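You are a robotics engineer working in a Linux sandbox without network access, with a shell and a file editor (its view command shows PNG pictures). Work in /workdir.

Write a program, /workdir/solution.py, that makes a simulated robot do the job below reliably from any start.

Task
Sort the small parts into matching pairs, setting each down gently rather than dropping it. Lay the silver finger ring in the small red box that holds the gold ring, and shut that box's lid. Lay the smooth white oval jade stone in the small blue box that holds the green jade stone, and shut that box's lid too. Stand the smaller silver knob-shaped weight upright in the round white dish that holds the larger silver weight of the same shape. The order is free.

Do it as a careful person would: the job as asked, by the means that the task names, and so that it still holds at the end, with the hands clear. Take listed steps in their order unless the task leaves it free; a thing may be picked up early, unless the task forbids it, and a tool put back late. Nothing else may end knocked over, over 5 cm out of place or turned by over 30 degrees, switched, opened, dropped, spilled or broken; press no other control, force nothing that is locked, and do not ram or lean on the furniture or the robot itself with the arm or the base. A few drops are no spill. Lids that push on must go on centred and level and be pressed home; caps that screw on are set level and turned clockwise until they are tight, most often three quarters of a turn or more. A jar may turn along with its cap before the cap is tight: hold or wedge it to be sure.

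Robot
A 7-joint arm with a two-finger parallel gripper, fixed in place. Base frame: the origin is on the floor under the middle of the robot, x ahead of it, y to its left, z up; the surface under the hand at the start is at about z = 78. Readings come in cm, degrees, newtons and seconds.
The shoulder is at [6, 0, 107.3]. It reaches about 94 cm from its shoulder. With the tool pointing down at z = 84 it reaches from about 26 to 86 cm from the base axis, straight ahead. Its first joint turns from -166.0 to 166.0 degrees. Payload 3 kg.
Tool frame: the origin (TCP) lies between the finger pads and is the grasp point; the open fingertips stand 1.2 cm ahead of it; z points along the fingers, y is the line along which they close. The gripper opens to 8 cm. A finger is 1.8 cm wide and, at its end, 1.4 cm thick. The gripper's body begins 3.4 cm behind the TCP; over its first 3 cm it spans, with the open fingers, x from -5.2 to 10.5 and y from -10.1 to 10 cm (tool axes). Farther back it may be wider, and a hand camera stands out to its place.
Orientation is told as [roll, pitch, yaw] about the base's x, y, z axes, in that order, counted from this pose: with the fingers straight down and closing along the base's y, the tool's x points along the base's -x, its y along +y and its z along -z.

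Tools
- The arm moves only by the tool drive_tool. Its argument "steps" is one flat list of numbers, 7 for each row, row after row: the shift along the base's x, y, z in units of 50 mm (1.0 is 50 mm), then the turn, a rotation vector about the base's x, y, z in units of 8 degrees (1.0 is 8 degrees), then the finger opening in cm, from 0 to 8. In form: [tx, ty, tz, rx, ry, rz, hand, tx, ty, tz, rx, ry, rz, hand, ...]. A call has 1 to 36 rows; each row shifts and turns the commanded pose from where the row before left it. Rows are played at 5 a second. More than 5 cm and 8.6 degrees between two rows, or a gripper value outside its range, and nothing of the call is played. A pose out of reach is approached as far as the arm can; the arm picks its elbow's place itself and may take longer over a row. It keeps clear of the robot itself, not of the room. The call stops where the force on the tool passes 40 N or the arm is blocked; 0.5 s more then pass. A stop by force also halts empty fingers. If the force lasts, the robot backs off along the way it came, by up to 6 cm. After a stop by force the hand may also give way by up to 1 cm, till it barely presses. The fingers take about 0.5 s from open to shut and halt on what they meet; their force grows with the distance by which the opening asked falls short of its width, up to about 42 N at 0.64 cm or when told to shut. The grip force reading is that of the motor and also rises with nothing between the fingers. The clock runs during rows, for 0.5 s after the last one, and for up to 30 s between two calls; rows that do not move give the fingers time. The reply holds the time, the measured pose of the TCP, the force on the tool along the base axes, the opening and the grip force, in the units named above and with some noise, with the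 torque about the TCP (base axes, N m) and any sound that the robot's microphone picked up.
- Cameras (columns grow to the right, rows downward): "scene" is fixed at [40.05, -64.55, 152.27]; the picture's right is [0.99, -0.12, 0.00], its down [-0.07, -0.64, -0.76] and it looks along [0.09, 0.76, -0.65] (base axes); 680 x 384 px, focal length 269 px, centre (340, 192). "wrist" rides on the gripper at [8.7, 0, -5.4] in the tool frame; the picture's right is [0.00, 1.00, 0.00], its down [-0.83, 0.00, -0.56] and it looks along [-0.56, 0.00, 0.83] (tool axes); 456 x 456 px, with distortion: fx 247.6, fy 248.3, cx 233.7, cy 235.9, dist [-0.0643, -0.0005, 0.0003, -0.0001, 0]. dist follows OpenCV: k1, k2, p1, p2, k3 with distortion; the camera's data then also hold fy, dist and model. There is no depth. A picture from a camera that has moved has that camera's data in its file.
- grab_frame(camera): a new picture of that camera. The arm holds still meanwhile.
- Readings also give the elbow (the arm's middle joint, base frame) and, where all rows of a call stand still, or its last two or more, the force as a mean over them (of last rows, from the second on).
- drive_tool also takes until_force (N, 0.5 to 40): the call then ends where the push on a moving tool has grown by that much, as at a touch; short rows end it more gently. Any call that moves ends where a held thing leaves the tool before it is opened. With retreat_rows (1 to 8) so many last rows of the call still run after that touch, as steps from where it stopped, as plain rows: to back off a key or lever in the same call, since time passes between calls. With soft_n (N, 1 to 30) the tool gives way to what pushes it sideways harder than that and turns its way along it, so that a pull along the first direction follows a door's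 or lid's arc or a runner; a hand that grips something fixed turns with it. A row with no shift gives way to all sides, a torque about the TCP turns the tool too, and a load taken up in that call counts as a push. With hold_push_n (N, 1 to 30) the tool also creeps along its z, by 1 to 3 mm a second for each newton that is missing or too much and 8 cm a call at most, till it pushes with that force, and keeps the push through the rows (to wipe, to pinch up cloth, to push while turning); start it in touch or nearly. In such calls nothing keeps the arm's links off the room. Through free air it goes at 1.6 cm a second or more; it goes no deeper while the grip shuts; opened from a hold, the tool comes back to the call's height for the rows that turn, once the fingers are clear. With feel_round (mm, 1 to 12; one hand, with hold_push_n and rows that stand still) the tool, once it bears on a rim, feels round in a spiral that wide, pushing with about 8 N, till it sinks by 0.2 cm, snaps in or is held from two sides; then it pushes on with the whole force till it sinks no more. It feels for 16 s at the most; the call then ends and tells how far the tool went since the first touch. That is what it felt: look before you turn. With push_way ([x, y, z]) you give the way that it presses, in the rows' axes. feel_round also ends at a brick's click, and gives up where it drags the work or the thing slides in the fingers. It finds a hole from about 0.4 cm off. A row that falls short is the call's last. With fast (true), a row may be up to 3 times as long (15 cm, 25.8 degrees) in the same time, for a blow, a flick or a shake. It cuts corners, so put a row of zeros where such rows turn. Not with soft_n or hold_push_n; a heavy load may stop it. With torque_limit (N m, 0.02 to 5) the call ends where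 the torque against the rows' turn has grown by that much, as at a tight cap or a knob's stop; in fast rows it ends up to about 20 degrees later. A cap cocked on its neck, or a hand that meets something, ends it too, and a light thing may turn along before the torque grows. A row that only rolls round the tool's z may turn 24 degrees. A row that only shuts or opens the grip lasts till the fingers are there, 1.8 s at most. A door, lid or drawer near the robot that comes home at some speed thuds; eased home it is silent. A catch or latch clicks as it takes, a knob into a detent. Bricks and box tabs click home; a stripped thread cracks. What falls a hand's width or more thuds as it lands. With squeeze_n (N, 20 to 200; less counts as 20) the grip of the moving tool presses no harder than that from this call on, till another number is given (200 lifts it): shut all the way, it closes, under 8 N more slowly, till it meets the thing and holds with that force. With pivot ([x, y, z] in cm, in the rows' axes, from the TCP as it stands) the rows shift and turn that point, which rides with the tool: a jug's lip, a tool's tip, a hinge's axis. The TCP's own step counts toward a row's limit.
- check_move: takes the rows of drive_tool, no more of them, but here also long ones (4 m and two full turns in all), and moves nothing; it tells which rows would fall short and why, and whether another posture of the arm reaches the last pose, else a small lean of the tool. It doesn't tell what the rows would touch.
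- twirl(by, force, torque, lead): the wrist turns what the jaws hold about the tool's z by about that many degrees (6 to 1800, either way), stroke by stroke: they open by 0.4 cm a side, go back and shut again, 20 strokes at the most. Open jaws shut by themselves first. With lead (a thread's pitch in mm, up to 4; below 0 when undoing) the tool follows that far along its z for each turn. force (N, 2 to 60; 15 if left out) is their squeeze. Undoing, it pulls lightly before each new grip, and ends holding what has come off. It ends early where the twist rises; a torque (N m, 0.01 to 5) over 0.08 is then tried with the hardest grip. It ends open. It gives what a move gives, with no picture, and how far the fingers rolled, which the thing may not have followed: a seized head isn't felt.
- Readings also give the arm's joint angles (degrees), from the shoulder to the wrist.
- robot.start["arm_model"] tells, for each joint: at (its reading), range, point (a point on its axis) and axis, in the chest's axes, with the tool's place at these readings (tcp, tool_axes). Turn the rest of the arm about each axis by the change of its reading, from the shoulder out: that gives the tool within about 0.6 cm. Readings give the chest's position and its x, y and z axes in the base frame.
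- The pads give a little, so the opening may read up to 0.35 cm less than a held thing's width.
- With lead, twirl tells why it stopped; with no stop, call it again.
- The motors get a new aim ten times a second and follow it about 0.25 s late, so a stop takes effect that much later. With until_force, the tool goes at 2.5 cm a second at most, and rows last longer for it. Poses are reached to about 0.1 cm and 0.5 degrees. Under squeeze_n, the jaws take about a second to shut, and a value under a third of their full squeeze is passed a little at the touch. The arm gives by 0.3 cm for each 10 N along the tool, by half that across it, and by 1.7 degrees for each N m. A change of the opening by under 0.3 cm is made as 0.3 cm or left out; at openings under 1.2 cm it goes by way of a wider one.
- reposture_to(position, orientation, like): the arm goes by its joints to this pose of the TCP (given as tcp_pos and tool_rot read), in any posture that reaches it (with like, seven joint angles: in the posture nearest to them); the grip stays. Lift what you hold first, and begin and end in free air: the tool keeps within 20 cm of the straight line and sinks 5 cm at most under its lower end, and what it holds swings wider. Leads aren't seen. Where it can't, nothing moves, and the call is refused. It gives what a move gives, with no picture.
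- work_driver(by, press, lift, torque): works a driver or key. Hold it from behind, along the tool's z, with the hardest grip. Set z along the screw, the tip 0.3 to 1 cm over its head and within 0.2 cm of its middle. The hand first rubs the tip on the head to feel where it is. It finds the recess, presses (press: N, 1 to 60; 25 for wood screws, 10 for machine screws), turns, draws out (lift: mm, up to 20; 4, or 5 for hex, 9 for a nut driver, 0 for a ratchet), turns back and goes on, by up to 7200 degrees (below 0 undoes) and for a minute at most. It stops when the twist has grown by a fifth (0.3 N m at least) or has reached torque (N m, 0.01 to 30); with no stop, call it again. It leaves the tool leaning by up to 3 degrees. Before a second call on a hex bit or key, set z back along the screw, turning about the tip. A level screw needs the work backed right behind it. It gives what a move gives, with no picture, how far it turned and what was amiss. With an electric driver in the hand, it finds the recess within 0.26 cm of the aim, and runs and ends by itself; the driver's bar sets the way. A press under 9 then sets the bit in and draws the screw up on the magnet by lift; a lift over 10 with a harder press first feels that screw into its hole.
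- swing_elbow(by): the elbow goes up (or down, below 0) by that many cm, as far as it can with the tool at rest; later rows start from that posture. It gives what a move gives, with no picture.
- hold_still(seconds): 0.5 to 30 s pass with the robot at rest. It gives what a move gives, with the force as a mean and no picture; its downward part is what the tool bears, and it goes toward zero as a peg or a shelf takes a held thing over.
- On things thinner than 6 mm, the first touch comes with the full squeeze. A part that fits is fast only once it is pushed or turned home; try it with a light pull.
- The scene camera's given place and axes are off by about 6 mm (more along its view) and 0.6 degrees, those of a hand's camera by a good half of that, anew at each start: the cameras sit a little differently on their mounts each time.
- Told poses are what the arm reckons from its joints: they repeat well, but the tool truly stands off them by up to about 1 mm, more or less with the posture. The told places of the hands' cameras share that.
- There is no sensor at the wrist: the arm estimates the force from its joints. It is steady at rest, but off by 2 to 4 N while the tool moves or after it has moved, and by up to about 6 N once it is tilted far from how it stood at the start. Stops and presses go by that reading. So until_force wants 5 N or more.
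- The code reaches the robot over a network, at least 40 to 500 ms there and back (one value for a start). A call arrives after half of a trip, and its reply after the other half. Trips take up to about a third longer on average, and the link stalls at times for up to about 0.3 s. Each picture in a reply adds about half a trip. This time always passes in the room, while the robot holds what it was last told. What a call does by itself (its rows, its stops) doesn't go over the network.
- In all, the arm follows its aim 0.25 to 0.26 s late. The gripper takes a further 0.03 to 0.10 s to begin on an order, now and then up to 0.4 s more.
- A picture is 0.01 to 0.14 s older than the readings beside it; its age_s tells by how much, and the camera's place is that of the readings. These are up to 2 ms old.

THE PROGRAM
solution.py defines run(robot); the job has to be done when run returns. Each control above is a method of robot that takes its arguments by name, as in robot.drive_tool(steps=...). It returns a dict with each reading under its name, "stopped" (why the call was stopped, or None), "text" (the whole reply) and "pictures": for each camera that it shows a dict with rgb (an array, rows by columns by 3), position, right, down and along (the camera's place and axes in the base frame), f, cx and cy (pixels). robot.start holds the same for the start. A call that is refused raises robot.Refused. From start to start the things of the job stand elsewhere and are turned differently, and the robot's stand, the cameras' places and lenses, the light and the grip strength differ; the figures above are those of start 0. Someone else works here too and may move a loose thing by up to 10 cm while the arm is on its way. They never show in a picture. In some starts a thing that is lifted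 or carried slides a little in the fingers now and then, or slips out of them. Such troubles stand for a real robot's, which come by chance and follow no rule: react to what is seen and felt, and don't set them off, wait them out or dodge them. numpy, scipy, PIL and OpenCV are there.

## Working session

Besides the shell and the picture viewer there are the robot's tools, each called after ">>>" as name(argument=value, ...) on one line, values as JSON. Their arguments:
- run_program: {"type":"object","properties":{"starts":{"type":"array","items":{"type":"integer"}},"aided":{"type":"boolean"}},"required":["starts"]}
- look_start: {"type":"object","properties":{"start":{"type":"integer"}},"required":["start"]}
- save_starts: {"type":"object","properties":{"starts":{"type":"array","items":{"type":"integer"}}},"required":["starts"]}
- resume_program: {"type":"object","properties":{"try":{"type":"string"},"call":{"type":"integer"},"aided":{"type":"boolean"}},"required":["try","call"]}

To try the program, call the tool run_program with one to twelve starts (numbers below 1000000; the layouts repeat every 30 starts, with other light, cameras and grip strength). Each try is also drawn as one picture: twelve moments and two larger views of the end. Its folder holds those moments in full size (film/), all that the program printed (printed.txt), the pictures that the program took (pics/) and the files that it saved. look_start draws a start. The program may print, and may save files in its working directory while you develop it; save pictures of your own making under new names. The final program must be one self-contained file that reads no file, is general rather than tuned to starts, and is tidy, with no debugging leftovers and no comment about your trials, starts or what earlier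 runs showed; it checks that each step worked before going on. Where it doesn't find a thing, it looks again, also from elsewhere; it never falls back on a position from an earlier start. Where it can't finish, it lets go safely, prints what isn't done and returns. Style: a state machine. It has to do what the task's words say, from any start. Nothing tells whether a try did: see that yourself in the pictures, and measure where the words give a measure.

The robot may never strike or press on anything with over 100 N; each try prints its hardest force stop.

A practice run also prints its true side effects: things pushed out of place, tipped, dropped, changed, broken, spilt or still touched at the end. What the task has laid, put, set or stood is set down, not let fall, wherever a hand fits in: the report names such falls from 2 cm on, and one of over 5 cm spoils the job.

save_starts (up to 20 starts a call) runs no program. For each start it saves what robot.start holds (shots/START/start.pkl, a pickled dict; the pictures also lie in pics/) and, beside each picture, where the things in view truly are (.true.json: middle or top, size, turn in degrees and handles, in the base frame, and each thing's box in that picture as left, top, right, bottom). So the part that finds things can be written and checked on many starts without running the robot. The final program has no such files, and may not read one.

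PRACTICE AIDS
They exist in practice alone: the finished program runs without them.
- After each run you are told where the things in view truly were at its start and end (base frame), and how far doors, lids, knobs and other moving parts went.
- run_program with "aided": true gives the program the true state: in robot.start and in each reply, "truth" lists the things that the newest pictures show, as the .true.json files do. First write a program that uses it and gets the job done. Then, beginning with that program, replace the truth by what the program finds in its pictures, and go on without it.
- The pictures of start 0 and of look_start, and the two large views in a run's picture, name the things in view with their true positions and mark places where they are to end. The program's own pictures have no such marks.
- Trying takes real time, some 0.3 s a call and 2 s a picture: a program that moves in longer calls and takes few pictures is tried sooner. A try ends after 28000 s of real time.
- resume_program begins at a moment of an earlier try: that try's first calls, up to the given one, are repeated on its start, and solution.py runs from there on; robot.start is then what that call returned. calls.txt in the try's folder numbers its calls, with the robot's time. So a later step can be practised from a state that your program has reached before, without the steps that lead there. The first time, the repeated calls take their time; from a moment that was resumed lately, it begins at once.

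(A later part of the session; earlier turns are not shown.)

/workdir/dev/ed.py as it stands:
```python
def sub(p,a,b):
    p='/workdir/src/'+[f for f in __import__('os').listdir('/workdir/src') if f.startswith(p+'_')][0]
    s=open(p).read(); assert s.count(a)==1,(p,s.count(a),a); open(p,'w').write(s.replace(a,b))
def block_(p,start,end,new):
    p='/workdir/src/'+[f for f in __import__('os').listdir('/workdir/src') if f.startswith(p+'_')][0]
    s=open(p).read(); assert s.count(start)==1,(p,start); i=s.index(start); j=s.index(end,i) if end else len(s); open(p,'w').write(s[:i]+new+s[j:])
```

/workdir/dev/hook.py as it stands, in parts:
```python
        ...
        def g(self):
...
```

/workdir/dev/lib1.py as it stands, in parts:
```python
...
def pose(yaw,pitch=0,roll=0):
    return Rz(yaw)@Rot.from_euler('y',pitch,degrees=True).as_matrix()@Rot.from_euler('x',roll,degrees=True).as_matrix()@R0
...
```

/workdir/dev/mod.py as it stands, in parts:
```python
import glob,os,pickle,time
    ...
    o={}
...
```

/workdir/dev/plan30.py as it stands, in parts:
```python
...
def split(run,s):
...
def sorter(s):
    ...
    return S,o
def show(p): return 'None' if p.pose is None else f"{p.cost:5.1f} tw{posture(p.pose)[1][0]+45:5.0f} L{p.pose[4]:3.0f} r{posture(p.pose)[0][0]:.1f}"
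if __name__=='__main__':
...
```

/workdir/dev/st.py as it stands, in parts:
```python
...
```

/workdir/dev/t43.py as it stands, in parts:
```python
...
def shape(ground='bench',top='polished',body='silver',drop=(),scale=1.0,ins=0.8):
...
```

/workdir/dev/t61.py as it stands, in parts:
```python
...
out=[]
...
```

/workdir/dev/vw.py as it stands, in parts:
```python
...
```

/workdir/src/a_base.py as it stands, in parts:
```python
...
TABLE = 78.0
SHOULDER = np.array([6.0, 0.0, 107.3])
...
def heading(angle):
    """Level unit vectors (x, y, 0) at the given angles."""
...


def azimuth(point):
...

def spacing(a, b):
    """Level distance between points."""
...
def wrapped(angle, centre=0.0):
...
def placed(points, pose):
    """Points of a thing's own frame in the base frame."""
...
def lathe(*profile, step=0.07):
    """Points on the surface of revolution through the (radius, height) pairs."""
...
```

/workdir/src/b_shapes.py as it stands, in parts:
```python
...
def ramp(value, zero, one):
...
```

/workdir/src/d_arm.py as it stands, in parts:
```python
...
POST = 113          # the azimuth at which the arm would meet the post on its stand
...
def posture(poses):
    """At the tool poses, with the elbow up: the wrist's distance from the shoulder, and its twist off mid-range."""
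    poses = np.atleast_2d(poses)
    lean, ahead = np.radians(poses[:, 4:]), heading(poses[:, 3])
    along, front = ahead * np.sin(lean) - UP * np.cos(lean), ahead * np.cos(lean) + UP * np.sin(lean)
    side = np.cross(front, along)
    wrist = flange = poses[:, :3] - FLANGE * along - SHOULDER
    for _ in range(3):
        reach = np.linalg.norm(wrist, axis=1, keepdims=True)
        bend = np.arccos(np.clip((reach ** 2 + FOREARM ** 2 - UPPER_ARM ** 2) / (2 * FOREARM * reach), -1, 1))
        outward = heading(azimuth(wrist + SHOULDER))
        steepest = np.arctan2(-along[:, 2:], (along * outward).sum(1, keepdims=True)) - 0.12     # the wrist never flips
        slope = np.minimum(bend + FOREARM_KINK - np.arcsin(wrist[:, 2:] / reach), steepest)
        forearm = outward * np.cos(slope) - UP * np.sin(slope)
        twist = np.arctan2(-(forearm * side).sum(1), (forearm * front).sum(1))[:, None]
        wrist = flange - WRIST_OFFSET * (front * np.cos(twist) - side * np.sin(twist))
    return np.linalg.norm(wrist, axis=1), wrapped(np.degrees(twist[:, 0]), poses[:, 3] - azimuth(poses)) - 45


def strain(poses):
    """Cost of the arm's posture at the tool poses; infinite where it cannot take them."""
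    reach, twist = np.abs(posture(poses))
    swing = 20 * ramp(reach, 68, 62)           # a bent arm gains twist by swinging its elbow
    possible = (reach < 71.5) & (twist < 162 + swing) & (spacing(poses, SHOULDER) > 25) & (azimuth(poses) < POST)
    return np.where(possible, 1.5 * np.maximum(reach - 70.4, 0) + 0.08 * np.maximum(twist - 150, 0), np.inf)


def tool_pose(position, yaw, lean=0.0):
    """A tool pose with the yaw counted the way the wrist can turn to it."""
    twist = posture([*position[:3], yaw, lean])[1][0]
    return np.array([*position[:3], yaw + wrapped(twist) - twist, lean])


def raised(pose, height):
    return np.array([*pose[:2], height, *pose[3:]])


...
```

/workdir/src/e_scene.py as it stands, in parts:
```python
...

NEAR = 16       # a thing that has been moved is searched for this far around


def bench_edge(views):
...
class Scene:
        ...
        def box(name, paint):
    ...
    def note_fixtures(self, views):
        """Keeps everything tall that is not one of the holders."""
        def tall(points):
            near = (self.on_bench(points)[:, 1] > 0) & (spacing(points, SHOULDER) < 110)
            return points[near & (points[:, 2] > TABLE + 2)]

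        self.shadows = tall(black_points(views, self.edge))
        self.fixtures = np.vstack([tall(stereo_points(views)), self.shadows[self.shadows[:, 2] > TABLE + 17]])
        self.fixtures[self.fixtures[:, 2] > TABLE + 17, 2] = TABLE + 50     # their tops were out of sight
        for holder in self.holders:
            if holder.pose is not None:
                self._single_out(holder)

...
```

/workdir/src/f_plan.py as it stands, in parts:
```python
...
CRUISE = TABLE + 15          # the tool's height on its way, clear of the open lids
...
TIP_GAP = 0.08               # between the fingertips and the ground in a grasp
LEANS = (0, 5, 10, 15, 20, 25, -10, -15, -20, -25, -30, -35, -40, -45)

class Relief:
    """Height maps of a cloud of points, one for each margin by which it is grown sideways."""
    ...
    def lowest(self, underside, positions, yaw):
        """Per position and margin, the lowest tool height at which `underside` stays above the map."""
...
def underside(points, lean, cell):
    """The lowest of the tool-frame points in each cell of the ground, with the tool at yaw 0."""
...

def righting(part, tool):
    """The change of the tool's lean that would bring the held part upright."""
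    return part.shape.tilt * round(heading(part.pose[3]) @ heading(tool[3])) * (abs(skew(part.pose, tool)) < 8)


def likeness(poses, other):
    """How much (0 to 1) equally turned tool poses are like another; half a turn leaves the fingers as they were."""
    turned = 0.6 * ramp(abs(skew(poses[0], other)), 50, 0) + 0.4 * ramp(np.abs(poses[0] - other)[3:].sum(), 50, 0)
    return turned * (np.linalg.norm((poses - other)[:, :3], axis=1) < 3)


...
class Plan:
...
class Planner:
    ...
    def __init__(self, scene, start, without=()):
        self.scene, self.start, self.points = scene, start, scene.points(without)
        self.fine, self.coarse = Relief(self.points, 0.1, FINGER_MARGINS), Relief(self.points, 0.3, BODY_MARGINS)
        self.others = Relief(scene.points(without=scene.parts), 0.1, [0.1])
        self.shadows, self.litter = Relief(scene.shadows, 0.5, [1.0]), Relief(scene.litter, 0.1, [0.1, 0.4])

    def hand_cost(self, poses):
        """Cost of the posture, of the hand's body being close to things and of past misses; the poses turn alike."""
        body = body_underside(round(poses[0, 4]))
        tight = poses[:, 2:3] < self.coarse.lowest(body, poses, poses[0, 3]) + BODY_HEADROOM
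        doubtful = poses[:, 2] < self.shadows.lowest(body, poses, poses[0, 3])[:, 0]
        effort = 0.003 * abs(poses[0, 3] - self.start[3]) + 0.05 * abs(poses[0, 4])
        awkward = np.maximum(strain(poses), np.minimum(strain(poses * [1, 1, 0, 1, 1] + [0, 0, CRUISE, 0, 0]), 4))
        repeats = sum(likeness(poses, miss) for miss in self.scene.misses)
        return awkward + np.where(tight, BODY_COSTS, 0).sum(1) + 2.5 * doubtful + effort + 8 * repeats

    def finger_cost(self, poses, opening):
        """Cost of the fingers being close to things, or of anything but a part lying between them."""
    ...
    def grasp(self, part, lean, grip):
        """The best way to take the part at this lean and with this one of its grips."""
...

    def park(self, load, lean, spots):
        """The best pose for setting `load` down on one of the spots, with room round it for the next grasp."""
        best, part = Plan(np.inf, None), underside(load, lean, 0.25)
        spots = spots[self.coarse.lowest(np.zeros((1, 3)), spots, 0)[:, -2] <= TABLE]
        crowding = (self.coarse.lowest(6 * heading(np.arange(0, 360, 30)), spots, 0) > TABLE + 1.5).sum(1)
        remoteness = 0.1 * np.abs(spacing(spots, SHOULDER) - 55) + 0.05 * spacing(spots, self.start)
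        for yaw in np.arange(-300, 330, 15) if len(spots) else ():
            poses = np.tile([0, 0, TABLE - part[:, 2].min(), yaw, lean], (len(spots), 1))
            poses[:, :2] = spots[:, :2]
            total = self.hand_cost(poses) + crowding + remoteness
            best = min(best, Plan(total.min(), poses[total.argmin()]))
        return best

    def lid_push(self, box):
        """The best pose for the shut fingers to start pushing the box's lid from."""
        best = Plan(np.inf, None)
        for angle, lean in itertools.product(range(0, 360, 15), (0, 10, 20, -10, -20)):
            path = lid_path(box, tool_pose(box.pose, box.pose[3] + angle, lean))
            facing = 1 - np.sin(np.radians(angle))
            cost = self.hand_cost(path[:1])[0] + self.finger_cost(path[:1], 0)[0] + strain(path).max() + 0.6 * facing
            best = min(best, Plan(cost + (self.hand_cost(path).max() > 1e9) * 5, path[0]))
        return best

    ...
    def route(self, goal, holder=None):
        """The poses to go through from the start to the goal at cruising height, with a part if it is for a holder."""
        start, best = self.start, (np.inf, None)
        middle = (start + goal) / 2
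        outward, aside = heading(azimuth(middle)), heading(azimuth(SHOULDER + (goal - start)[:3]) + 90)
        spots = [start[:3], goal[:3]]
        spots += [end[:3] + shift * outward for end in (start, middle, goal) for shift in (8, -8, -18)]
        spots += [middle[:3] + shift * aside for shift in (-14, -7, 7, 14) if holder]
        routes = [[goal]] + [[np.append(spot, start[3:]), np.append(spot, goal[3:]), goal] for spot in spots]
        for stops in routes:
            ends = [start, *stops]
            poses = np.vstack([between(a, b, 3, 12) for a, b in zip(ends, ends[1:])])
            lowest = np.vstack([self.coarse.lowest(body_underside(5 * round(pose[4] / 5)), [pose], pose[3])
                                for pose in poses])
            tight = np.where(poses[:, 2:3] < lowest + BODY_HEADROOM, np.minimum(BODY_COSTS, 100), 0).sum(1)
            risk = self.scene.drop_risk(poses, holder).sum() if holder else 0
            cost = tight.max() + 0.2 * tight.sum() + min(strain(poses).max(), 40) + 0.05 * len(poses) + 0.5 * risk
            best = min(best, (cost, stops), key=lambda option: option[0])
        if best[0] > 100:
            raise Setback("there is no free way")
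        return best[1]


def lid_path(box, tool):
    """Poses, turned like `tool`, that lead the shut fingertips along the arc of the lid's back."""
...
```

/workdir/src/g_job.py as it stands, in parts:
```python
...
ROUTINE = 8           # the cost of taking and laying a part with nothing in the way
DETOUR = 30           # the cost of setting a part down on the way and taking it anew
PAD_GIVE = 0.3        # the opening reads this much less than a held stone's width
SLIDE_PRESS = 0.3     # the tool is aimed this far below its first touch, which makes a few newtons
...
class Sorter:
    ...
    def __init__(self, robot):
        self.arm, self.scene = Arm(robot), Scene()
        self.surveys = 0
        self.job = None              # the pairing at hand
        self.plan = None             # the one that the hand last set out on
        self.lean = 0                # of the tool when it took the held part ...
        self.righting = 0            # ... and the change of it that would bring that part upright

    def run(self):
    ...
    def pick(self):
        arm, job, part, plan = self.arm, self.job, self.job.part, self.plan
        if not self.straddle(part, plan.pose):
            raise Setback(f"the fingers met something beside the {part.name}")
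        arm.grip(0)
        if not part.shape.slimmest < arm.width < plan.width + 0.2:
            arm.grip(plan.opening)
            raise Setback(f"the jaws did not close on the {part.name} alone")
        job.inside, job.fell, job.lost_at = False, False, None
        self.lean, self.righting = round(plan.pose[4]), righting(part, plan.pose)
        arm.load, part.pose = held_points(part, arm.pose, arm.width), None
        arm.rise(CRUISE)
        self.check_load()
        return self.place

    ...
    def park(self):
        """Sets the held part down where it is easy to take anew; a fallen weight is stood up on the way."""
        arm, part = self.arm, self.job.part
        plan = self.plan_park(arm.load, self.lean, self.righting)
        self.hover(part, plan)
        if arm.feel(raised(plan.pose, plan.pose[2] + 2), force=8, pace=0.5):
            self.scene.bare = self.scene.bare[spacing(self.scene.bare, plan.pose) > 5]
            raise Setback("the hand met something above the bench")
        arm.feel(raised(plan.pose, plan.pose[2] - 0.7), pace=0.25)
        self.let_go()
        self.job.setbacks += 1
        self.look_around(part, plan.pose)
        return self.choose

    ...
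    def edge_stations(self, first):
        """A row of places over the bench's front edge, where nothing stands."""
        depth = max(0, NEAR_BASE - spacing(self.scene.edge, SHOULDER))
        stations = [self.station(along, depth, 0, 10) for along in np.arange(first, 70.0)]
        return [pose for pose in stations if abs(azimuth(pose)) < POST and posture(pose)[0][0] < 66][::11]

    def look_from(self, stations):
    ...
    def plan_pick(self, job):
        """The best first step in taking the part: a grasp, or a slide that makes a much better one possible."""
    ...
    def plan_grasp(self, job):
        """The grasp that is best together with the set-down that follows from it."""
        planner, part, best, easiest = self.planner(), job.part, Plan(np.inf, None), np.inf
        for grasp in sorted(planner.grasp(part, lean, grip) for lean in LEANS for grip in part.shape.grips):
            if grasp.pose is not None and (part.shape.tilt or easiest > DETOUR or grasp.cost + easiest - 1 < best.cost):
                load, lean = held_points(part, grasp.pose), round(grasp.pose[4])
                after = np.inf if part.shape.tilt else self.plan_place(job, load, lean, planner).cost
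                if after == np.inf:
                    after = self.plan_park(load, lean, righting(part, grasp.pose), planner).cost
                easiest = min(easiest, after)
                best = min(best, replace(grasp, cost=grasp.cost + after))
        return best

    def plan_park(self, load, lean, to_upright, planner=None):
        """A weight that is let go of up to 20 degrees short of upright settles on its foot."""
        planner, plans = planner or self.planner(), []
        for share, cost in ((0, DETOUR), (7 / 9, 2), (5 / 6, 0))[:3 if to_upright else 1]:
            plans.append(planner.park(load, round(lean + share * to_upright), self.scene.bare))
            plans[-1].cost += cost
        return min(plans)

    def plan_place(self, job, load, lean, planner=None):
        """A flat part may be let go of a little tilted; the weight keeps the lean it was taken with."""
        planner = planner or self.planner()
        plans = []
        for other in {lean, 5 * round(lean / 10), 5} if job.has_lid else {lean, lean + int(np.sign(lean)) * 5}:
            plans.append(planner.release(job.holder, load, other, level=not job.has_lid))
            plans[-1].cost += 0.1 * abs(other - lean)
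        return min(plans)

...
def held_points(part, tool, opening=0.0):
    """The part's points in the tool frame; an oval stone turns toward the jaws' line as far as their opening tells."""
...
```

```bash
cd /workdir && python - <<'E'
exec(open('dev/ed.py').read())
sub('d','''    """At the tool poses, with the elbow up: the wrist's distance from the shoulder, and its twist off mid-range."""''','''    """At the tool poses, with the elbow up: where the wrist is, and its twist off mid-range."""''')
sub('d','''    return np.linalg.norm(wrist, axis=1), wrapped(''','''    return wrist + SHOULDER, wrapped(''')
block_('d','def strain(','def tool_pose','''def strain(poses):
    """Cost of the arm's posture at the tool poses; infinite where it cannot take them."""
    wrist, twist = posture(poses)
    reach, twist = np.linalg.norm(wrist - SHOULDER, axis=1), np.abs(twist)
    swing = 20 * ramp(reach, 68, 62)           # a bent arm gains twist by swinging its elbow
    possible = (reach < 71.5) & (twist < 162 + swing) & (spacing(poses, SHOULDER) > 25) & (azimuth(poses) < POST)
    return np.where(possible, 1.5 * np.maximum(reach - 70.4, 0) + 0.08 * np.maximum(twist - 150, 0), np.inf)


def forearm_plan(poses):
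    """Points (x, y) within the forearm's outer half at each of the tool poses; it bulges out to the left."""
    wrist = posture(poses)[0]
    outward, left = heading(azimuth(wrist)), heading(azimuth(wrist) + 90)
    return np.array([wrist - back * outward + aside * left for back in (0, 6, 12) for aside in (0, 6)])[..., :2]


''')
sub('g','''        return [pose for pose in stations if abs(azimuth(pose)) < POST and posture(pose)[0][0] < 66][::11]''','''        return [pose for pose in stations
                if abs(azimuth(pose)) < POST and np.linalg.norm(posture(pose)[0] - SHOULDER) < 66][::11]''')
sub('f','''        self.shadows, self.litter = Relief(scene.shadows, 0.5, [1.0]), Relief(scene.litter, 0.1, [0.1, 0.4])

''','''        self.shadows, self.litter = Relief(scene.shadows, 0.5, [1.0]), Relief(scene.litter, 0.1, [0.1, 0.4])
        self.towers = cKDTree(scene.fixtures[scene.fixtures[:, 2] > TOWERING, :2])

    def arm_cost(self, poses):
        """Cost of the posture and of the forearm being close to something tall."""
        gap = self.towers.query(forearm_plan(poses), distance_upper_bound=11)[0].min(0)
        return strain(poses) + 30 * ramp(gap, 11, 6) ** 2

''')
sub('f','''        """Cost of the posture, of the hand's body being close to things and of past misses; the poses turn alike."""''','''        """Cost of the arm, of the hand's body being close to things and of past misses, for equally turned poses."""''')
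sub('f','''        awkward = np.maximum(strain(poses), np.minimum(strain(poses * [1, 1, 0, 1, 1] + [0, 0, CRUISE, 0, 0]), 4))
''','''        overhead = np.minimum(strain(poses * [1, 1, 0, 1, 1] + [0, 0, CRUISE, 0, 0]), 4)
        awkward = np.maximum(self.arm_cost(poses), overhead)
''')
sub('f','''            cost = tight.max() + 0.2 * tight.sum() + min(strain(poses).max(), 40) + 0.05 * len(poses) + 0.5 * risk
''','''            awkward = min(self.arm_cost(poses).max(), 40)
            cost = tight.max() + 0.2 * tight.sum() + awkward + 0.05 * len(poses) + 0.5 * risk
''')
sub('f','''            cost = self.hand_cost(path[:1])[0] + self.finger_cost(path[:1], 0)[0] + strain(path).max() + 0.6 * facing
            best = min(best, Plan(cost + (self.hand_cost(path).max() > 1e9) * 5, path[0]))''','''            cost = self.hand_cost(path[:1])[0] + self.finger_cost(path[:1], 0)[0] + self.arm_cost(path).max()
            best = min(best, Plan(cost + 0.6 * facing + 5 * np.isinf(self.hand_cost(path).max()), path[0]))''')
sub('e','''NEAR = 16       # a thing that has been moved is searched for this far around
''','''NEAR = 16                   # a thing that has been moved is searched for this far around
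TOWERING = TABLE + 17       # the top of what reaches this height is out of the camera's sight
''')
sub('e','self.shadows[self.shadows[:, 2] > TABLE + 17]])','self.shadows[self.shadows[:, 2] > TOWERING]])')
sub('e','''        self.fixtures[self.fixtures[:, 2] > TABLE + 17, 2] = TABLE + 50     # their tops were out of sight''','''        self.fixtures[self.fixtures[:, 2] > TOWERING, 2] = TABLE + 50''')
# parking a fallen weight
block_('f','def righting(','def likeness','''def righting(shape, turned):
    """The change of lean that brings a held part upright, if it points this far off the tool's heading."""
    return shape.tilt * round(heading(turned)[0]) * (abs(heading(turned)[1]) < 0.14)


''')
block_('f','    def park(','    def lid_push','''    def park(self, load, lean, turned=None):
        """The best pose for setting `load` down on a bare spot, with room round it for the next grasp.

        A weight that stays on its side, `turned` off the tool's heading, needs room for a steep lean along it.
        """
        best, part, spots = Plan(np.inf, None), underside(load, lean, 0.25), self.scene.bare
        spots = spots[self.coarse.lowest(np.zeros((1, 3)), spots, 0)[:, -2] <= TABLE]
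        crowding = (self.coarse.lowest(6 * heading(np.arange(0, 360, 30)), spots, 0) > TABLE + 1.5).sum(1)
        remoteness = 0.1 * np.abs(spacing(spots, SHOULDER) - 55) + 0.05 * spacing(spots, self.start)
        for yaw in np.arange(-300, 330, 15) if len(spots) else ():
            poses = np.tile([0, 0, TABLE - part[:, 2].min(), yaw, lean], (len(spots), 1))
            poses[:, :2] = spots[:, :2]
            total = self.hand_cost(poses) + crowding + remoteness
            if turned is not None and total.min() < best.cost:
                grasps = [poses * [1, 1, 0, 1, 0] + [0, 0, TABLE + 1.55, turned + half, steep]
                          for half, steep in ((0, min(LEANS)), (-180, max(LEANS)), (180, max(LEANS)))]
                total += np.minimum(np.min([self.hand_cost(grasp) for grasp in grasps], axis=0), DETOUR)
            best = min(best, Plan(total.min(), poses[total.argmin()]))
        return best

''')
sub('g','DETOUR = 30           # the cost of setting a part down on the way and taking it anew\n','')
sub('f','LEANS = (0,','DETOUR = 30                  # the cost of setting a part down on the way and taking it anew\nLEANS = (0,')
sub('g','''        self.righting = 0            # ... and the change of it that would bring that part upright
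''','''        self.turned = 0              # ... and how far that part points off the tool's heading
''')
sub('g','self.lean, self.righting = round(plan.pose[4]), righting(part, plan.pose)','self.lean, self.turned = round(plan.pose[4]), wrapped(part.pose[3] - plan.pose[3])')
sub('g','''        plan = self.plan_park(arm.load, self.lean, self.righting)
''','''        plan = self.plan_righting(part.shape, arm.load, self.lean, self.turned)
        if plan.pose is None:
            plan = self.planner().park(arm.load, self.lean, self.turned if part.shape.tilt else None)
''')
block_('g','''                after = np.inf if part.shape.tilt else''','''                easiest = min(''','''                if part.shape.tilt:
                    after = self.plan_righting(part.shape, load, lean, part.pose[3] - grasp.pose[3], planner).cost
                else:
                    after = self.plan_place(job, load, lean, planner).cost
                if after == np.inf:
                    after = DETOUR + planner.park(load, lean).cost
''')
block_('g','    def plan_park(','    def plan_place','''    def plan_righting(self, shape, load, lean, turned, planner=None):
        """Stands a fallen weight up on the bench; let go of up to 20 degrees short of upright, it settles on its foot."""
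        planner, swing, plans = planner or self.planner(), righting(shape, turned), [Plan(np.inf, None)]
        for short, cost in ((20, 2), (15, 0)) if swing else ():
            plans.append(planner.park(load, round(lean + swing - np.sign(swing) * short)))
            plans[-1].cost += cost
        return min(plans)

''')
E
awk 'length>120' src/*.py; sed -i "s/r{posture(p.pose)\[0\]\[0\]:.1f}/r{np.linalg.norm(posture(p.pose)[0]-SHOULDER):.1f}/" dev/plan30.py dev/st.py
cat > dev/plan30b.py <<'E'
"""whole-job offline plan with slides: plan30b.py layouts"""
import sys; sys.path.insert(0,'dev')
from plan30 import *
lit=[(-11.3,21.8,1.05),(-10.5,16.9,1.2),(-5.6,16.6,1.2),(-4.6,21.7,.9)]
def gap(S,p): return min(S.planner().towers.query(forearm_plan(p.pose))[0].min(),99)
for s in [int(a) for a in sys.argv[1:]]:
    S,o=sorter(s); jobs=list(S.scene.pairings); out=[]
    S.scene.litter=np.vstack([placed(lathe((0,0),(r,0))+[u,v,1.6],o['blue']) for u,v,r in lit])
    while jobs:
        plans=[S.plan_pick(j) for j in jobs]; i=int(np.argmin([p.cost+12*(not j.has_lid) for p,j in zip(plans,jobs)])); j=jobs.pop(i); p=plans[i]; t=j.part.name.split()[1][0]
        if p.pose is not None and p.shift is not None: j.part.pose[:3]+=p.shift; j.slides=9; p=S.plan_pick(j); t+='s'
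        if p.pose is None: out.append(t+' FAIL'); continue
        load=held_points(j.part,p.pose); j.part.pose=None; r=S.plan_place(j,load,round(p.pose[4])); g=[gap(S,p)]
        t+=f" {p.cost:.0f} L{p.pose[4]:.0f} p{r.cost:.0f}"
        if r.pose is not None: g.append(gap(S,r))
        if j.has_lid:
            j.mate.pose=None; l=S.planner().lid_push(j.holder); t+=f' l{l.cost:.0f}'; j.holder.shape=j.holder.shapes[1]; g.append(gap(S,l))
        out.append(t+(f' gap{min(g):.0f}' if min(g)<14 else ''))
    print(s,' | '.join(out),flush=True)
E
(python dev/plan30b.py $(seq 0 14) > dev/p_a.txt 2>&1 &  python dev/plan30b.py $(seq 15 29) > dev/p_b.txt 2>&1; wait); cat dev/p_a.txt dev/p_b.txt | cut -c1-200
```

```text
        """Stands a fallen weight up on the bench; let go of up to 20 degrees short of upright, it settles on its foot."""
0 r 7 L0 p7 l1 gap12 | js 12 L-15 p7 l0 | w 8 L-10 p7
1 js 8 L10 p7 l0 | r 11 L5 p9 l2 gap13 | w 1 L0 p1
2 js 9 L15 p7 l0 | r 8 L5 p7 l1 | w 1 L0 p1
3 r 9 L10 p7 l4 gap14 | js 8 L10 p7 l0 | w 1 L0 p1
4 js 9 L-15 p7 l0 | r 13 L0 p9 l0 | w 2 L10 p2
5 r 8 L5 p7 l0 | js 9 L10 p7 l0 | w 6 L-10 p2
6 js 8 L10 p7 l0 | r 10 L10 p7 l0 | w 4 L10 p2
7 r 7 L0 p7 l0 gap14 | js 8 L10 p7 l0 | w 1 L0 p1
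8 r 8 L5 p7 l0 | js 9 L10 p7 l0 | w 2 L10 p2
9 js 8 L10 p7 l0 | r 10 L5 p8 l1 | w 5 L10 p2
10 js 8 L10 p7 l0 | w 1 L0 p1 | r 15 L0 p7 l0 gap13
11 js 9 L-15 p7 l0 | r 8 L0 p7 l0 | w 1 L0 p1
12 js 8 L10 p7 l0 | w 1 L0 p1 | r 20 L15 p18 l4 gap9
13 js 9 L10 p7 l0 | r 8 L10 p7 l0 | w 7 L-20 p1
14 js 8 L10 p7 l0 | r 10 L10 p9 l43 gap7 | w 1 L0 p1
15 js 8 L10 p7 l0 | r 10 L-10 p7 l1 | w 1 L0 p1
16 r 7 L0 p7 l0 gap11 | js 8 L10 p7 l0 | w 1 L0 p1
17 js 8 L10 p7 l0 | r 11 L5 p8 l1 | w 1 L0 p1
18 r 8 L10 p7 l0 | js 10 L-10 p7 l0 | w 7 L-20 p1
19 js 8 L10 p7 l0 | r 11 L10 p8 l42 gap8 | w 1 L0 p1
20 js 8 L10 p7 l0 | w 1 L0 p1 | r 18 L25 p7 l0
21 r 7 L0 p7 l31 gap8 | js 9 L-15 p7 l0 | w 20 L-35 p5
22 js 8 L10 p7 l0 | r 12 L5 p9 l0 | w 1 L0 p1
23 js 8 L10 p7 l0 | r 10 L-15 p7 l0 | w 1 L0 p1
24 js 8 L10 p7 l0 | r 11 L0 p7 l0 | w 2 L5 p1
25 r 8 L10 p7 l0 gap13 | js 8 L10 p7 l0 | w 1 L0 p1
26 js 7 L0 p7 l0 | r 13 L-10 p9 l0 | w 1 L0 p1
27 js 8 L10 p7 l0 | w 2 L10 p2 | r 15 L10 p14 l4 gap10
28 js 8 L10 p7 l0 | w 2 L-10 p2 | r 17 L0 p10 l2 gap10
29 js 9 L-15 p7 l0 | r 10 L5 p7 l0 gap14 | w 1 L0 p1
```

```bash
cd /workdir && python - <<'E'
exec(open('dev/ed.py').read())
sub('g','''"""Stands a fallen weight up on the bench; let go of up to 20 degrees short of upright, it settles on its foot."""''','''"""Stands a fallen weight on the bench; let go of up to 20 degrees short of upright, it settles on its foot."""''')
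E
cat > dev/t62.py <<'E'
import sys; sys.path.insert(0,'dev')
from plan30 import *
for s in (12,14,19,21,27,3):
    S,o=sorter(s); j=S.scene.pairings[1]; j.part.pose=j.mate.pose=None; box=j.holder; P=S.planner(); print(s,box.pose.round())
    for lean in (0,10,20,30,-10,-20,-30,-40):
        r=[]
        for angle in range(0,360,15):
            path=lid_path(box,tool_pose(box.pose,box.pose[3]+angle,lean))
            r.append((P.hand_cost(path[:1])[0]+P.finger_cost(path[:1],0)[0]+P.arm_cost(path).max()+0.6*(1-np.sin(np.radians(angle)))+5*np.isinf(P.hand_cost(path).max()),angle,P.towers.query(forearm_plan(path))[0].min()))
        c,a,g=min(r); print(f'  L{lean} {c:.0f} a{a} g{g:.0f}',end=';')
    print()
E
python dev/t62.py
```

```text
12 [  37.   40.   78. -174.]
  L0 4 a75 g10;  L10 6 a195 g13;  L20 7 a180 g12;  L30 8 a255 g13;  L-10 6 a120 g11;  L-20 7 a120 g12;  L-30 7 a105 g12;  L-40 8 a105 g14;
14 [ 50.   1.  78. -63.]
  L0 70 a150 g5;  L10 63 a120 g6;  L20 43 a150 g7;  L30 23 a165 g9;  L-10 inf a0 g6;  L-20 inf a0 g7;  L-30 31 a330 g9;  L-40 15 a0 g11;
19 [ 5. 66. 78. 32.]
  L0 72 a135 g3;  L10 68 a135 g5;  L20 42 a165 g8;  L30 13 a165 g10;  L-10 76 a300 g5;  L-20 44 a345 g8;  L-30 14 a345 g10;  L-40 inf a0 g13;
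21 [11. 59. 78. 63.]
  L0 69 a90 g5;  L10 52 a90 g7;  L20 31 a120 g8;  L30 inf a0 g8;  L-10 inf a0 g4;  L-20 inf a0 g4;  L-30 inf a0 g5;  L-40 inf a0 g6;
27 [ 10.  60.  78. -40.]
  L0 7 a75 g9;  L10 4 a120 g10;  L20 7 a135 g9;  L30 8 a240 g13;  L-10 5 a300 g10;  L-20 7 a75 g11;  L-30 7 a90 g11;  L-40 8 a75 g15;
3 [46. -3. 78.  4.]
  L0 14 a60 g13;  L10 5 a60 g14;  L20 4 a45 g13;  L30 9 a0 g17;  L-10 12 a270 g12;  L-20 13 a180 g17;  L-30 10 a165 g19;  L-40 10 a165 g20;
```

```bash
cd /workdir && wc -l src/*.py && cat dev/build.sh && cat src/a_*.py src/b_*.py
```

```text
  125 src/a_base.py
  139 src/b_shapes.py
  286 src/c_vision.py
  155 src/d_arm.py
  227 src/e_scene.py
  283 src/f_plan.py
  455 src/g_job.py
 1670 total
#!/bin/bash
# build.sh [hook]: concatenates src into solution.py; with "hook" the logging wrapper is appended
cd /workdir; cat src/[a-z]_*.py > solution.py
[ "$1" = hook ] && cat dev/hook.py >> solution.py
[ -n "$2" ] && cat "$2" >> solution.py
python -c "import ast;ast.parse(open('solution.py').read())"
"""Pairs the small parts: silver ring to the red box, white jade to the blue box, small weight to the dish.

The wrist camera surveys the bench, every thing is found by fitting its outline to the pictures, and each
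grasp, set-down and route is chosen against a height map of what was seen. A state machine (Sorter) does
one pairing after the other and checks each step. Lengths are in cm and angles in degrees.

A thing's pose is (x, y, z of its foot, yaw). A tool pose is (x, y, z, yaw, lean): the hand camera rides
behind the heading `yaw`, and a positive lean swings the fingertips forward along that heading.
"""
import contextlib
import copy
import functools
import itertools
from dataclasses import dataclass, field, replace

import cv2
import numpy as np
from scipy.ndimage import label, maximum_filter, morphological_gradient
from scipy.optimize import least_squares
from scipy.spatial import cKDTree
from scipy.spatial.transform import Rotation

TABLE = 78.0
SHOULDER = np.array([6.0, 0.0, 107.3])
UP = np.array([0.0, 0.0, 1.0])


class Setback(Exception):
    """A step did not work out; the state machine decides how to go on."""


# ---------------------------------------------------------------- geometry

def heading(angle):
    """Level unit vectors (x, y, 0) at the given angles."""
    angle = np.radians(angle)
    return np.stack([np.cos(angle), np.sin(angle), 0 * angle], -1)


def azimuth(point):
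    offset = np.asarray(point)[..., :2] - SHOULDER[:2]
    return np.degrees(np.arctan2(offset[..., 1], offset[..., 0]))


def spacing(a, b):
    """Level distance between points."""
    return np.linalg.norm(np.asarray(a)[..., :2] - np.asarray(b)[..., :2], axis=-1)


def wrapped(angle, centre=0.0):
    return (angle - centre + 180) % 360 - 180 + centre


def skew(a, b):
    """The angle between the lines along which two poses point."""
    return wrapped(2 * (a[3] - b[3])) / 2


def turn(axis, angle):
    return Rotation.from_euler(axis, angle, degrees=True).as_matrix()


def tool_axes(yaw, lean):
    return turn("z", yaw) @ turn("y", -lean) @ np.diag([-1.0, 1.0, -1.0])


def turn_between(axes, others):
    return Rotation.from_matrix(others @ axes.T).as_rotvec(degrees=True)


def placed(points, pose):
    """Points of a thing's own frame in the base frame."""
    return np.asarray(points) @ turn("z", pose[3]).T + pose[:3]


def span(low, high, step):
    """Even steps of at most `step` from low to high, both included."""
    return np.linspace(low, high, int(np.ceil(abs(high - low) / step - 1e-9)) + 1)


def lattice(*axes):
    return np.stack(np.meshgrid(*axes, indexing="ij"), -1).reshape(-1, len(axes))


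def disk(radius):
    size = 2 * round(radius) + 1
    return cv2.getStructuringElement(cv2.MORPH_ELLIPSE, (size, size))


def block(x, y, z, step=0.1):
    return lattice(span(*x, step), span(*y, step), span(*z, step))


def lathe(*profile, step=0.07):
    """Points on the surface of revolution through the (radius, height) pairs."""
    profile = np.array(profile, float)
    rows = [profile[:1]] + [np.linspace(a, b, 2 + int(np.linalg.norm(b - a) / step))
                            for a, b in zip(profile, profile[1:])]
    return np.vstack([r * heading(span(0, 360, min(15, 57 * step / max(r, step)))) + z * UP
                      for r, z in np.vstack(rows)])


def pebble(length, width, height, step=0.07):
    """Points on an ellipsoid that rests on z = 0."""
    arc = np.radians(span(0, 180, 22.5))
    return lathe(*zip(np.sin(arc) / 2, (1 - np.cos(arc)) / 2), step=step / length) * [length, width, height]


def fingers(opening, step):
    """Points of the two fingers in the tool frame: a straight tip, then a shank that thickens."""
    tip = block((-0.9, 0.9), (0, 1.4), (-0.7, 1.2), step)
    shank = block((-1.0, 1.0), (0, 1), (-3.4, -0.7), step / 2.7)
    shank[:, 1] *= np.interp(shank[:, 2], (-3.4, -0.7), (2.7, 1.4))
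    finger = np.vstack([tip, shank]) + [0, opening / 2, 0]
    return [finger, finger * [1, -1, 1]]


HAND_BODY = np.vstack([
    block((-2.8, 2.8), (-10.2, 10.2), (-4.6, -3.4), 0.4),
    block((-3.3, 3.3), (-10.2, 10.2), (-10.0, -4.6), 0.4),
    block((-5.35, 7.0), (-3.0, 3.0), (-10.0, -4.5), 0.4),
    block((6.8, 11.5), (-2.0, 2.0), (-9.0, -4.4), 0.4),
    block((-6.0, 6.0), (-6.0, 6.0), (-30.0, -10.0), 0.5)])


# ---------------------------------------------------------------- the things

def ramp(value, zero, one):
    return np.clip((value - zero) / (one - zero), 0, 1)


# Paints: how well (0 to 1) a pixel's log red, green and blue, relative to the bench, fit a material.
PAINTS = {
    "red": lambda r, g, b: ramp(r - np.maximum(g, b), 0.15, 0.3),
    "blue": lambda r, g, b: ramp(b - np.maximum(r, g), 0.05, 0.15) * ramp(r, -0.3, -0.6),
    "green": lambda r, g, b: ramp(g - np.maximum(r, b), 0.03, 0.12),
    "gold": lambda r, g, b: ramp(g - b, 0.0, 0.2),
    "silver": lambda r, g, b: ramp(np.ptp([r, g, b], axis=0), 0.32, 0.17) * ramp(g, -1.7, -1.1),
    "polished": lambda r, g, b: PAINTS["silver"](r, g, b) * ramp(morphological_gradient(g, 5), 0.15, 0.4),
    "glint": lambda r, g, b: (ramp(morphological_gradient(g, 9), 0.25, 0.6) * ramp(maximum_filter(g, 9), -0.6, -0.2)
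                              * ramp(np.ptp([r, g, b], axis=0), 0.9, 0.4)),
    "litter": lambda r, g, b: np.maximum(ramp(np.ptp([r, g, b], axis=0), 0.12, 0.28), ramp(g, -0.8, -1.2)),
    "white": lambda r, g, b: ramp(np.abs(g - r - 0.03) + np.abs(g - b) / 3, 0.12, 0.07) * ramp(g, -0.6, -0.2),
    "sapphire": lambda r, g, b: ramp(b - np.maximum(r, g), 0.1, 0.28),
    "bench": lambda r, g, b: ramp(np.ptp([r, g, b], axis=0), 0.32, 0.17) * ramp(g, -1.2, -0.8),
    "plain": lambda r, g, b: PAINTS["bench"](r, g, b) * ramp(morphological_gradient(g, 3), 0.15, 0.06),
    "pale": lambda r, g, b: ramp(np.ptp([r, g, b], axis=0), 0.32, 0.17) * ramp(g, -0.9, -0.25),
    "shade": lambda r, g, b: (r + g + b) / 3,
    "tint": lambda r, g, b: g - 0.7 * r - 0.3 * b,
    "black": lambda r, g, b: ramp(np.max([r, g, b], axis=0), -1.0, -1.4),
    "any": lambda r, g, b: ramp(g, -9.0, -8.0),
}

FLOOR = 0.4                                # thickness of the floors of boxes, dish and tray
HINGE = np.array([0.0, 3.6, 2.7])          # in a box's frame; the lid opens toward +y
LID_TOP = 1.2                              # the shut lid's top above the hinge
LID_OPEN = 105
TRAY_HALF = np.array([12.0, 5.5])
COARSE = 99.0                              # a step that leaves only the corners of a solid


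@dataclass(eq=False)
class Shape:
    """One way a thing can look."""
    surface: np.ndarray      # dense points, for collisions
    solids: list             # (points of a convex solid, its paint, how far out that shows), the uppermost first
    radius: float            # of the roughly round blot that it makes ...
    level: float             # ... at this height
    paint: str = None        # of that blot, if its colour alone gives it away
    ground: str = "bench"    # the paint all around it
    tint: float = 0          # by how much it is greener than that
    period: float = 0        # it looks the same after this turn; 0 if it is round
    least: float = 0.2       # the lowest outline score that counts as a find
    tilt: float = 0          # of a box's lid, or of a weight that has fallen over
    grips: list = ()         # (height at which the pads take it, height of the fingertips, what that costs)
    grip_turns: list = ()    # (the tool's yaw against the thing's, what that costs)
    slimmest: float = 0      # the jaws do not hold it at a smaller opening
    slide_cost: float = np.inf      # of sliding it to a better place before it is taken
    smooth: bool = False     # it squirts out from under leaning pads unless it sits square and near their steep edge

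    def width(self, angle):
        """The opening at which jaws meet it that are centred on it and turned by this angle against it."""
        return 2 * np.abs(self.surface @ heading(angle + 90)).max()


def box_shape(paint, angle):
    def lid(step):
        parts = block((-2, 2), (-8.6, -7.1), (0.55, 0.95), step), block((-3.5, 3.5), (-7.1, -0.1), (0, 1.1), step)
        return [part @ turn("x", -angle).T + HINGE for part in parts]

    base = block((-3.5, 3.5), (-3.5, 3.5), (2.6, 2.6), 0.07)
    base[np.linalg.norm(np.maximum(np.abs(base[:, :2]) - 2.7, 0), axis=1) < 0.49, 2] = FLOOR
    mouth = block((-3.15, 3.15), (-3.15, 3.15), (2.55, 2.55), COARSE)
    solids = lid(COARSE) + [mouth, block((-3.44, 3.44), (-3.44, 3.44), (0.1, 2.55), COARSE)]
    return Shape(np.vstack([base, *lid(0.1)]), [(solid, paint, 0.8) for solid in solids],
                 radius=3.9, level=2.0, paint=paint, ground="any", period=360, least=0.26, tilt=angle)


def ring_shape(band_paint, gem_paint):
    gem = pebble(0.75, 0.75, 0.8) + [0, -1.22, 0]
    solids = [(lathe((0.88, 0.52)), None, 0.4), (lathe((1.11, 0.52)), band_paint, 0.9), (gem, gem_paint, 0.5)]
    return Shape(np.vstack([lathe((0.9, 0.6), (1.1, 0.6), (1.1, 0)), gem]), solids,
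                 radius=1.1, level=0.4, period=360, least=0.21, grips=[(0.4, 0, 0)], slimmest=1.6, slide_cost=12,
                 grip_turns=[(end + off, 0.03 * abs(off) + 6 * (abs(off) > 24))
                             for end in (90, 270) for off in (*range(-24, 25, 8), -45, 45, -68, 68, 90)])


def jade_shape(size, paint, tint):
    return Shape(pebble(*size), [(pebble(*size, step=0.4), paint, 0.7)], radius=(size[0] + size[1]) / 4,
                 level=size[2] / 2, ground="pale", tint=tint, period=180, least=0.37, grips=[(size[2] / 2, 0, 0)],
                 grip_turns=[(end + off, 0.004 * off ** 2) for end in (0, 180) for off in (*range(-45, 46, 5), 90)],
                 slimmest=1.3, slide_cost=1, smooth=True)


def tray_shape():
    points = block(*((-half, half) for half in TRAY_HALF), (1.2, 1.2))
    rim = points[(np.abs(points[:, :2]) > TRAY_HALF - 0.35).any(1)]
    return Shape(rim, [], radius=2.0, level=1.1, period=180, least=0.48)


def weight_shape(scale):
    top, knob, body = [(0.58, 3.22)], [(0.73, 3.12), (0.73, 2.9)], [(0.89, 2.2), (0.89, 0)]
    solids = [(lathe(*part, step=COARSE) * scale, "silver" if part is body else "polished", 0.8)
              for part in (top, knob, body[:1], body)]
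    return Shape(lathe((0, 3.2), *top, *knob, *body) * scale, solids, radius=0.8 * scale, level=2.6 * scale,
                 ground="plain", least=0.135, grips=[(1.9, 1.15, 0), (3.0, 2.3, 4), (3.0, 2.55, 6)],
                 slimmest=1.0, grip_turns=[(angle, 0) for angle in range(0, 360, 10)])


def fallen_weight_shape():
    """The small weight on its side, with its knob toward +x; mirrored light runs along it in streaks."""
    def laid(*profile, step=COARSE):
        return lathe(*profile, step=step) @ turn("y", 90).T + [-1.5, 0, 0.89]

    knob, body = [(0.45, 3.18), (0.7, 3.0), (0.7, 2.85), (0.45, 2.7)], [(0.87, 2.1), (0.87, 0)]
    solids = [(laid((radius, 0.2), (radius, 1.9)), "glint", 1) for radius in (0.2, 0.5)]
    solids += [(laid(*part), "glint", 0.6) for part in (body, knob)]
    return Shape(laid(*knob, *body, step=0.07), solids, radius=1.1, level=0.89, paint="glint", period=360, least=0.12,
                 tilt=90, grips=[(0.89, 0, 0)], slimmest=1.0, slide_cost=40,
                 grip_turns=[(angle, 3 * (angle % 180 > 0) + 3 * (angle % 90 > 0)) for angle in range(0, 360, 15)])


def dish_shape():
    inner, outer, foot = (4.3, 4.1), (4.6, 4.1), (3.9, 0)
    solids = [(lathe(*part, step=COARSE), "silver", 0.6) for part in ([inner], [outer], [outer, foot])]
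    surface = lathe((0, FLOOR), (3.55, FLOOR), inner, outer)
    return Shape(surface, solids, radius=4.5, level=4.1, ground="any", least=0.36)


@dataclass(eq=False)
class Thing:
    name: str
    shapes: list                # the ways it can look, the expected one first
    pose: np.ndarray = None     # None while it is not found
    shape: Shape = None

    def looks(self):
        """Until it has been found, a thing is taken to be as expected."""
        return self.shapes if self.shape else self.shapes[:1]

    def points(self):
        return placed(self.shape.surface, self.pose)
```

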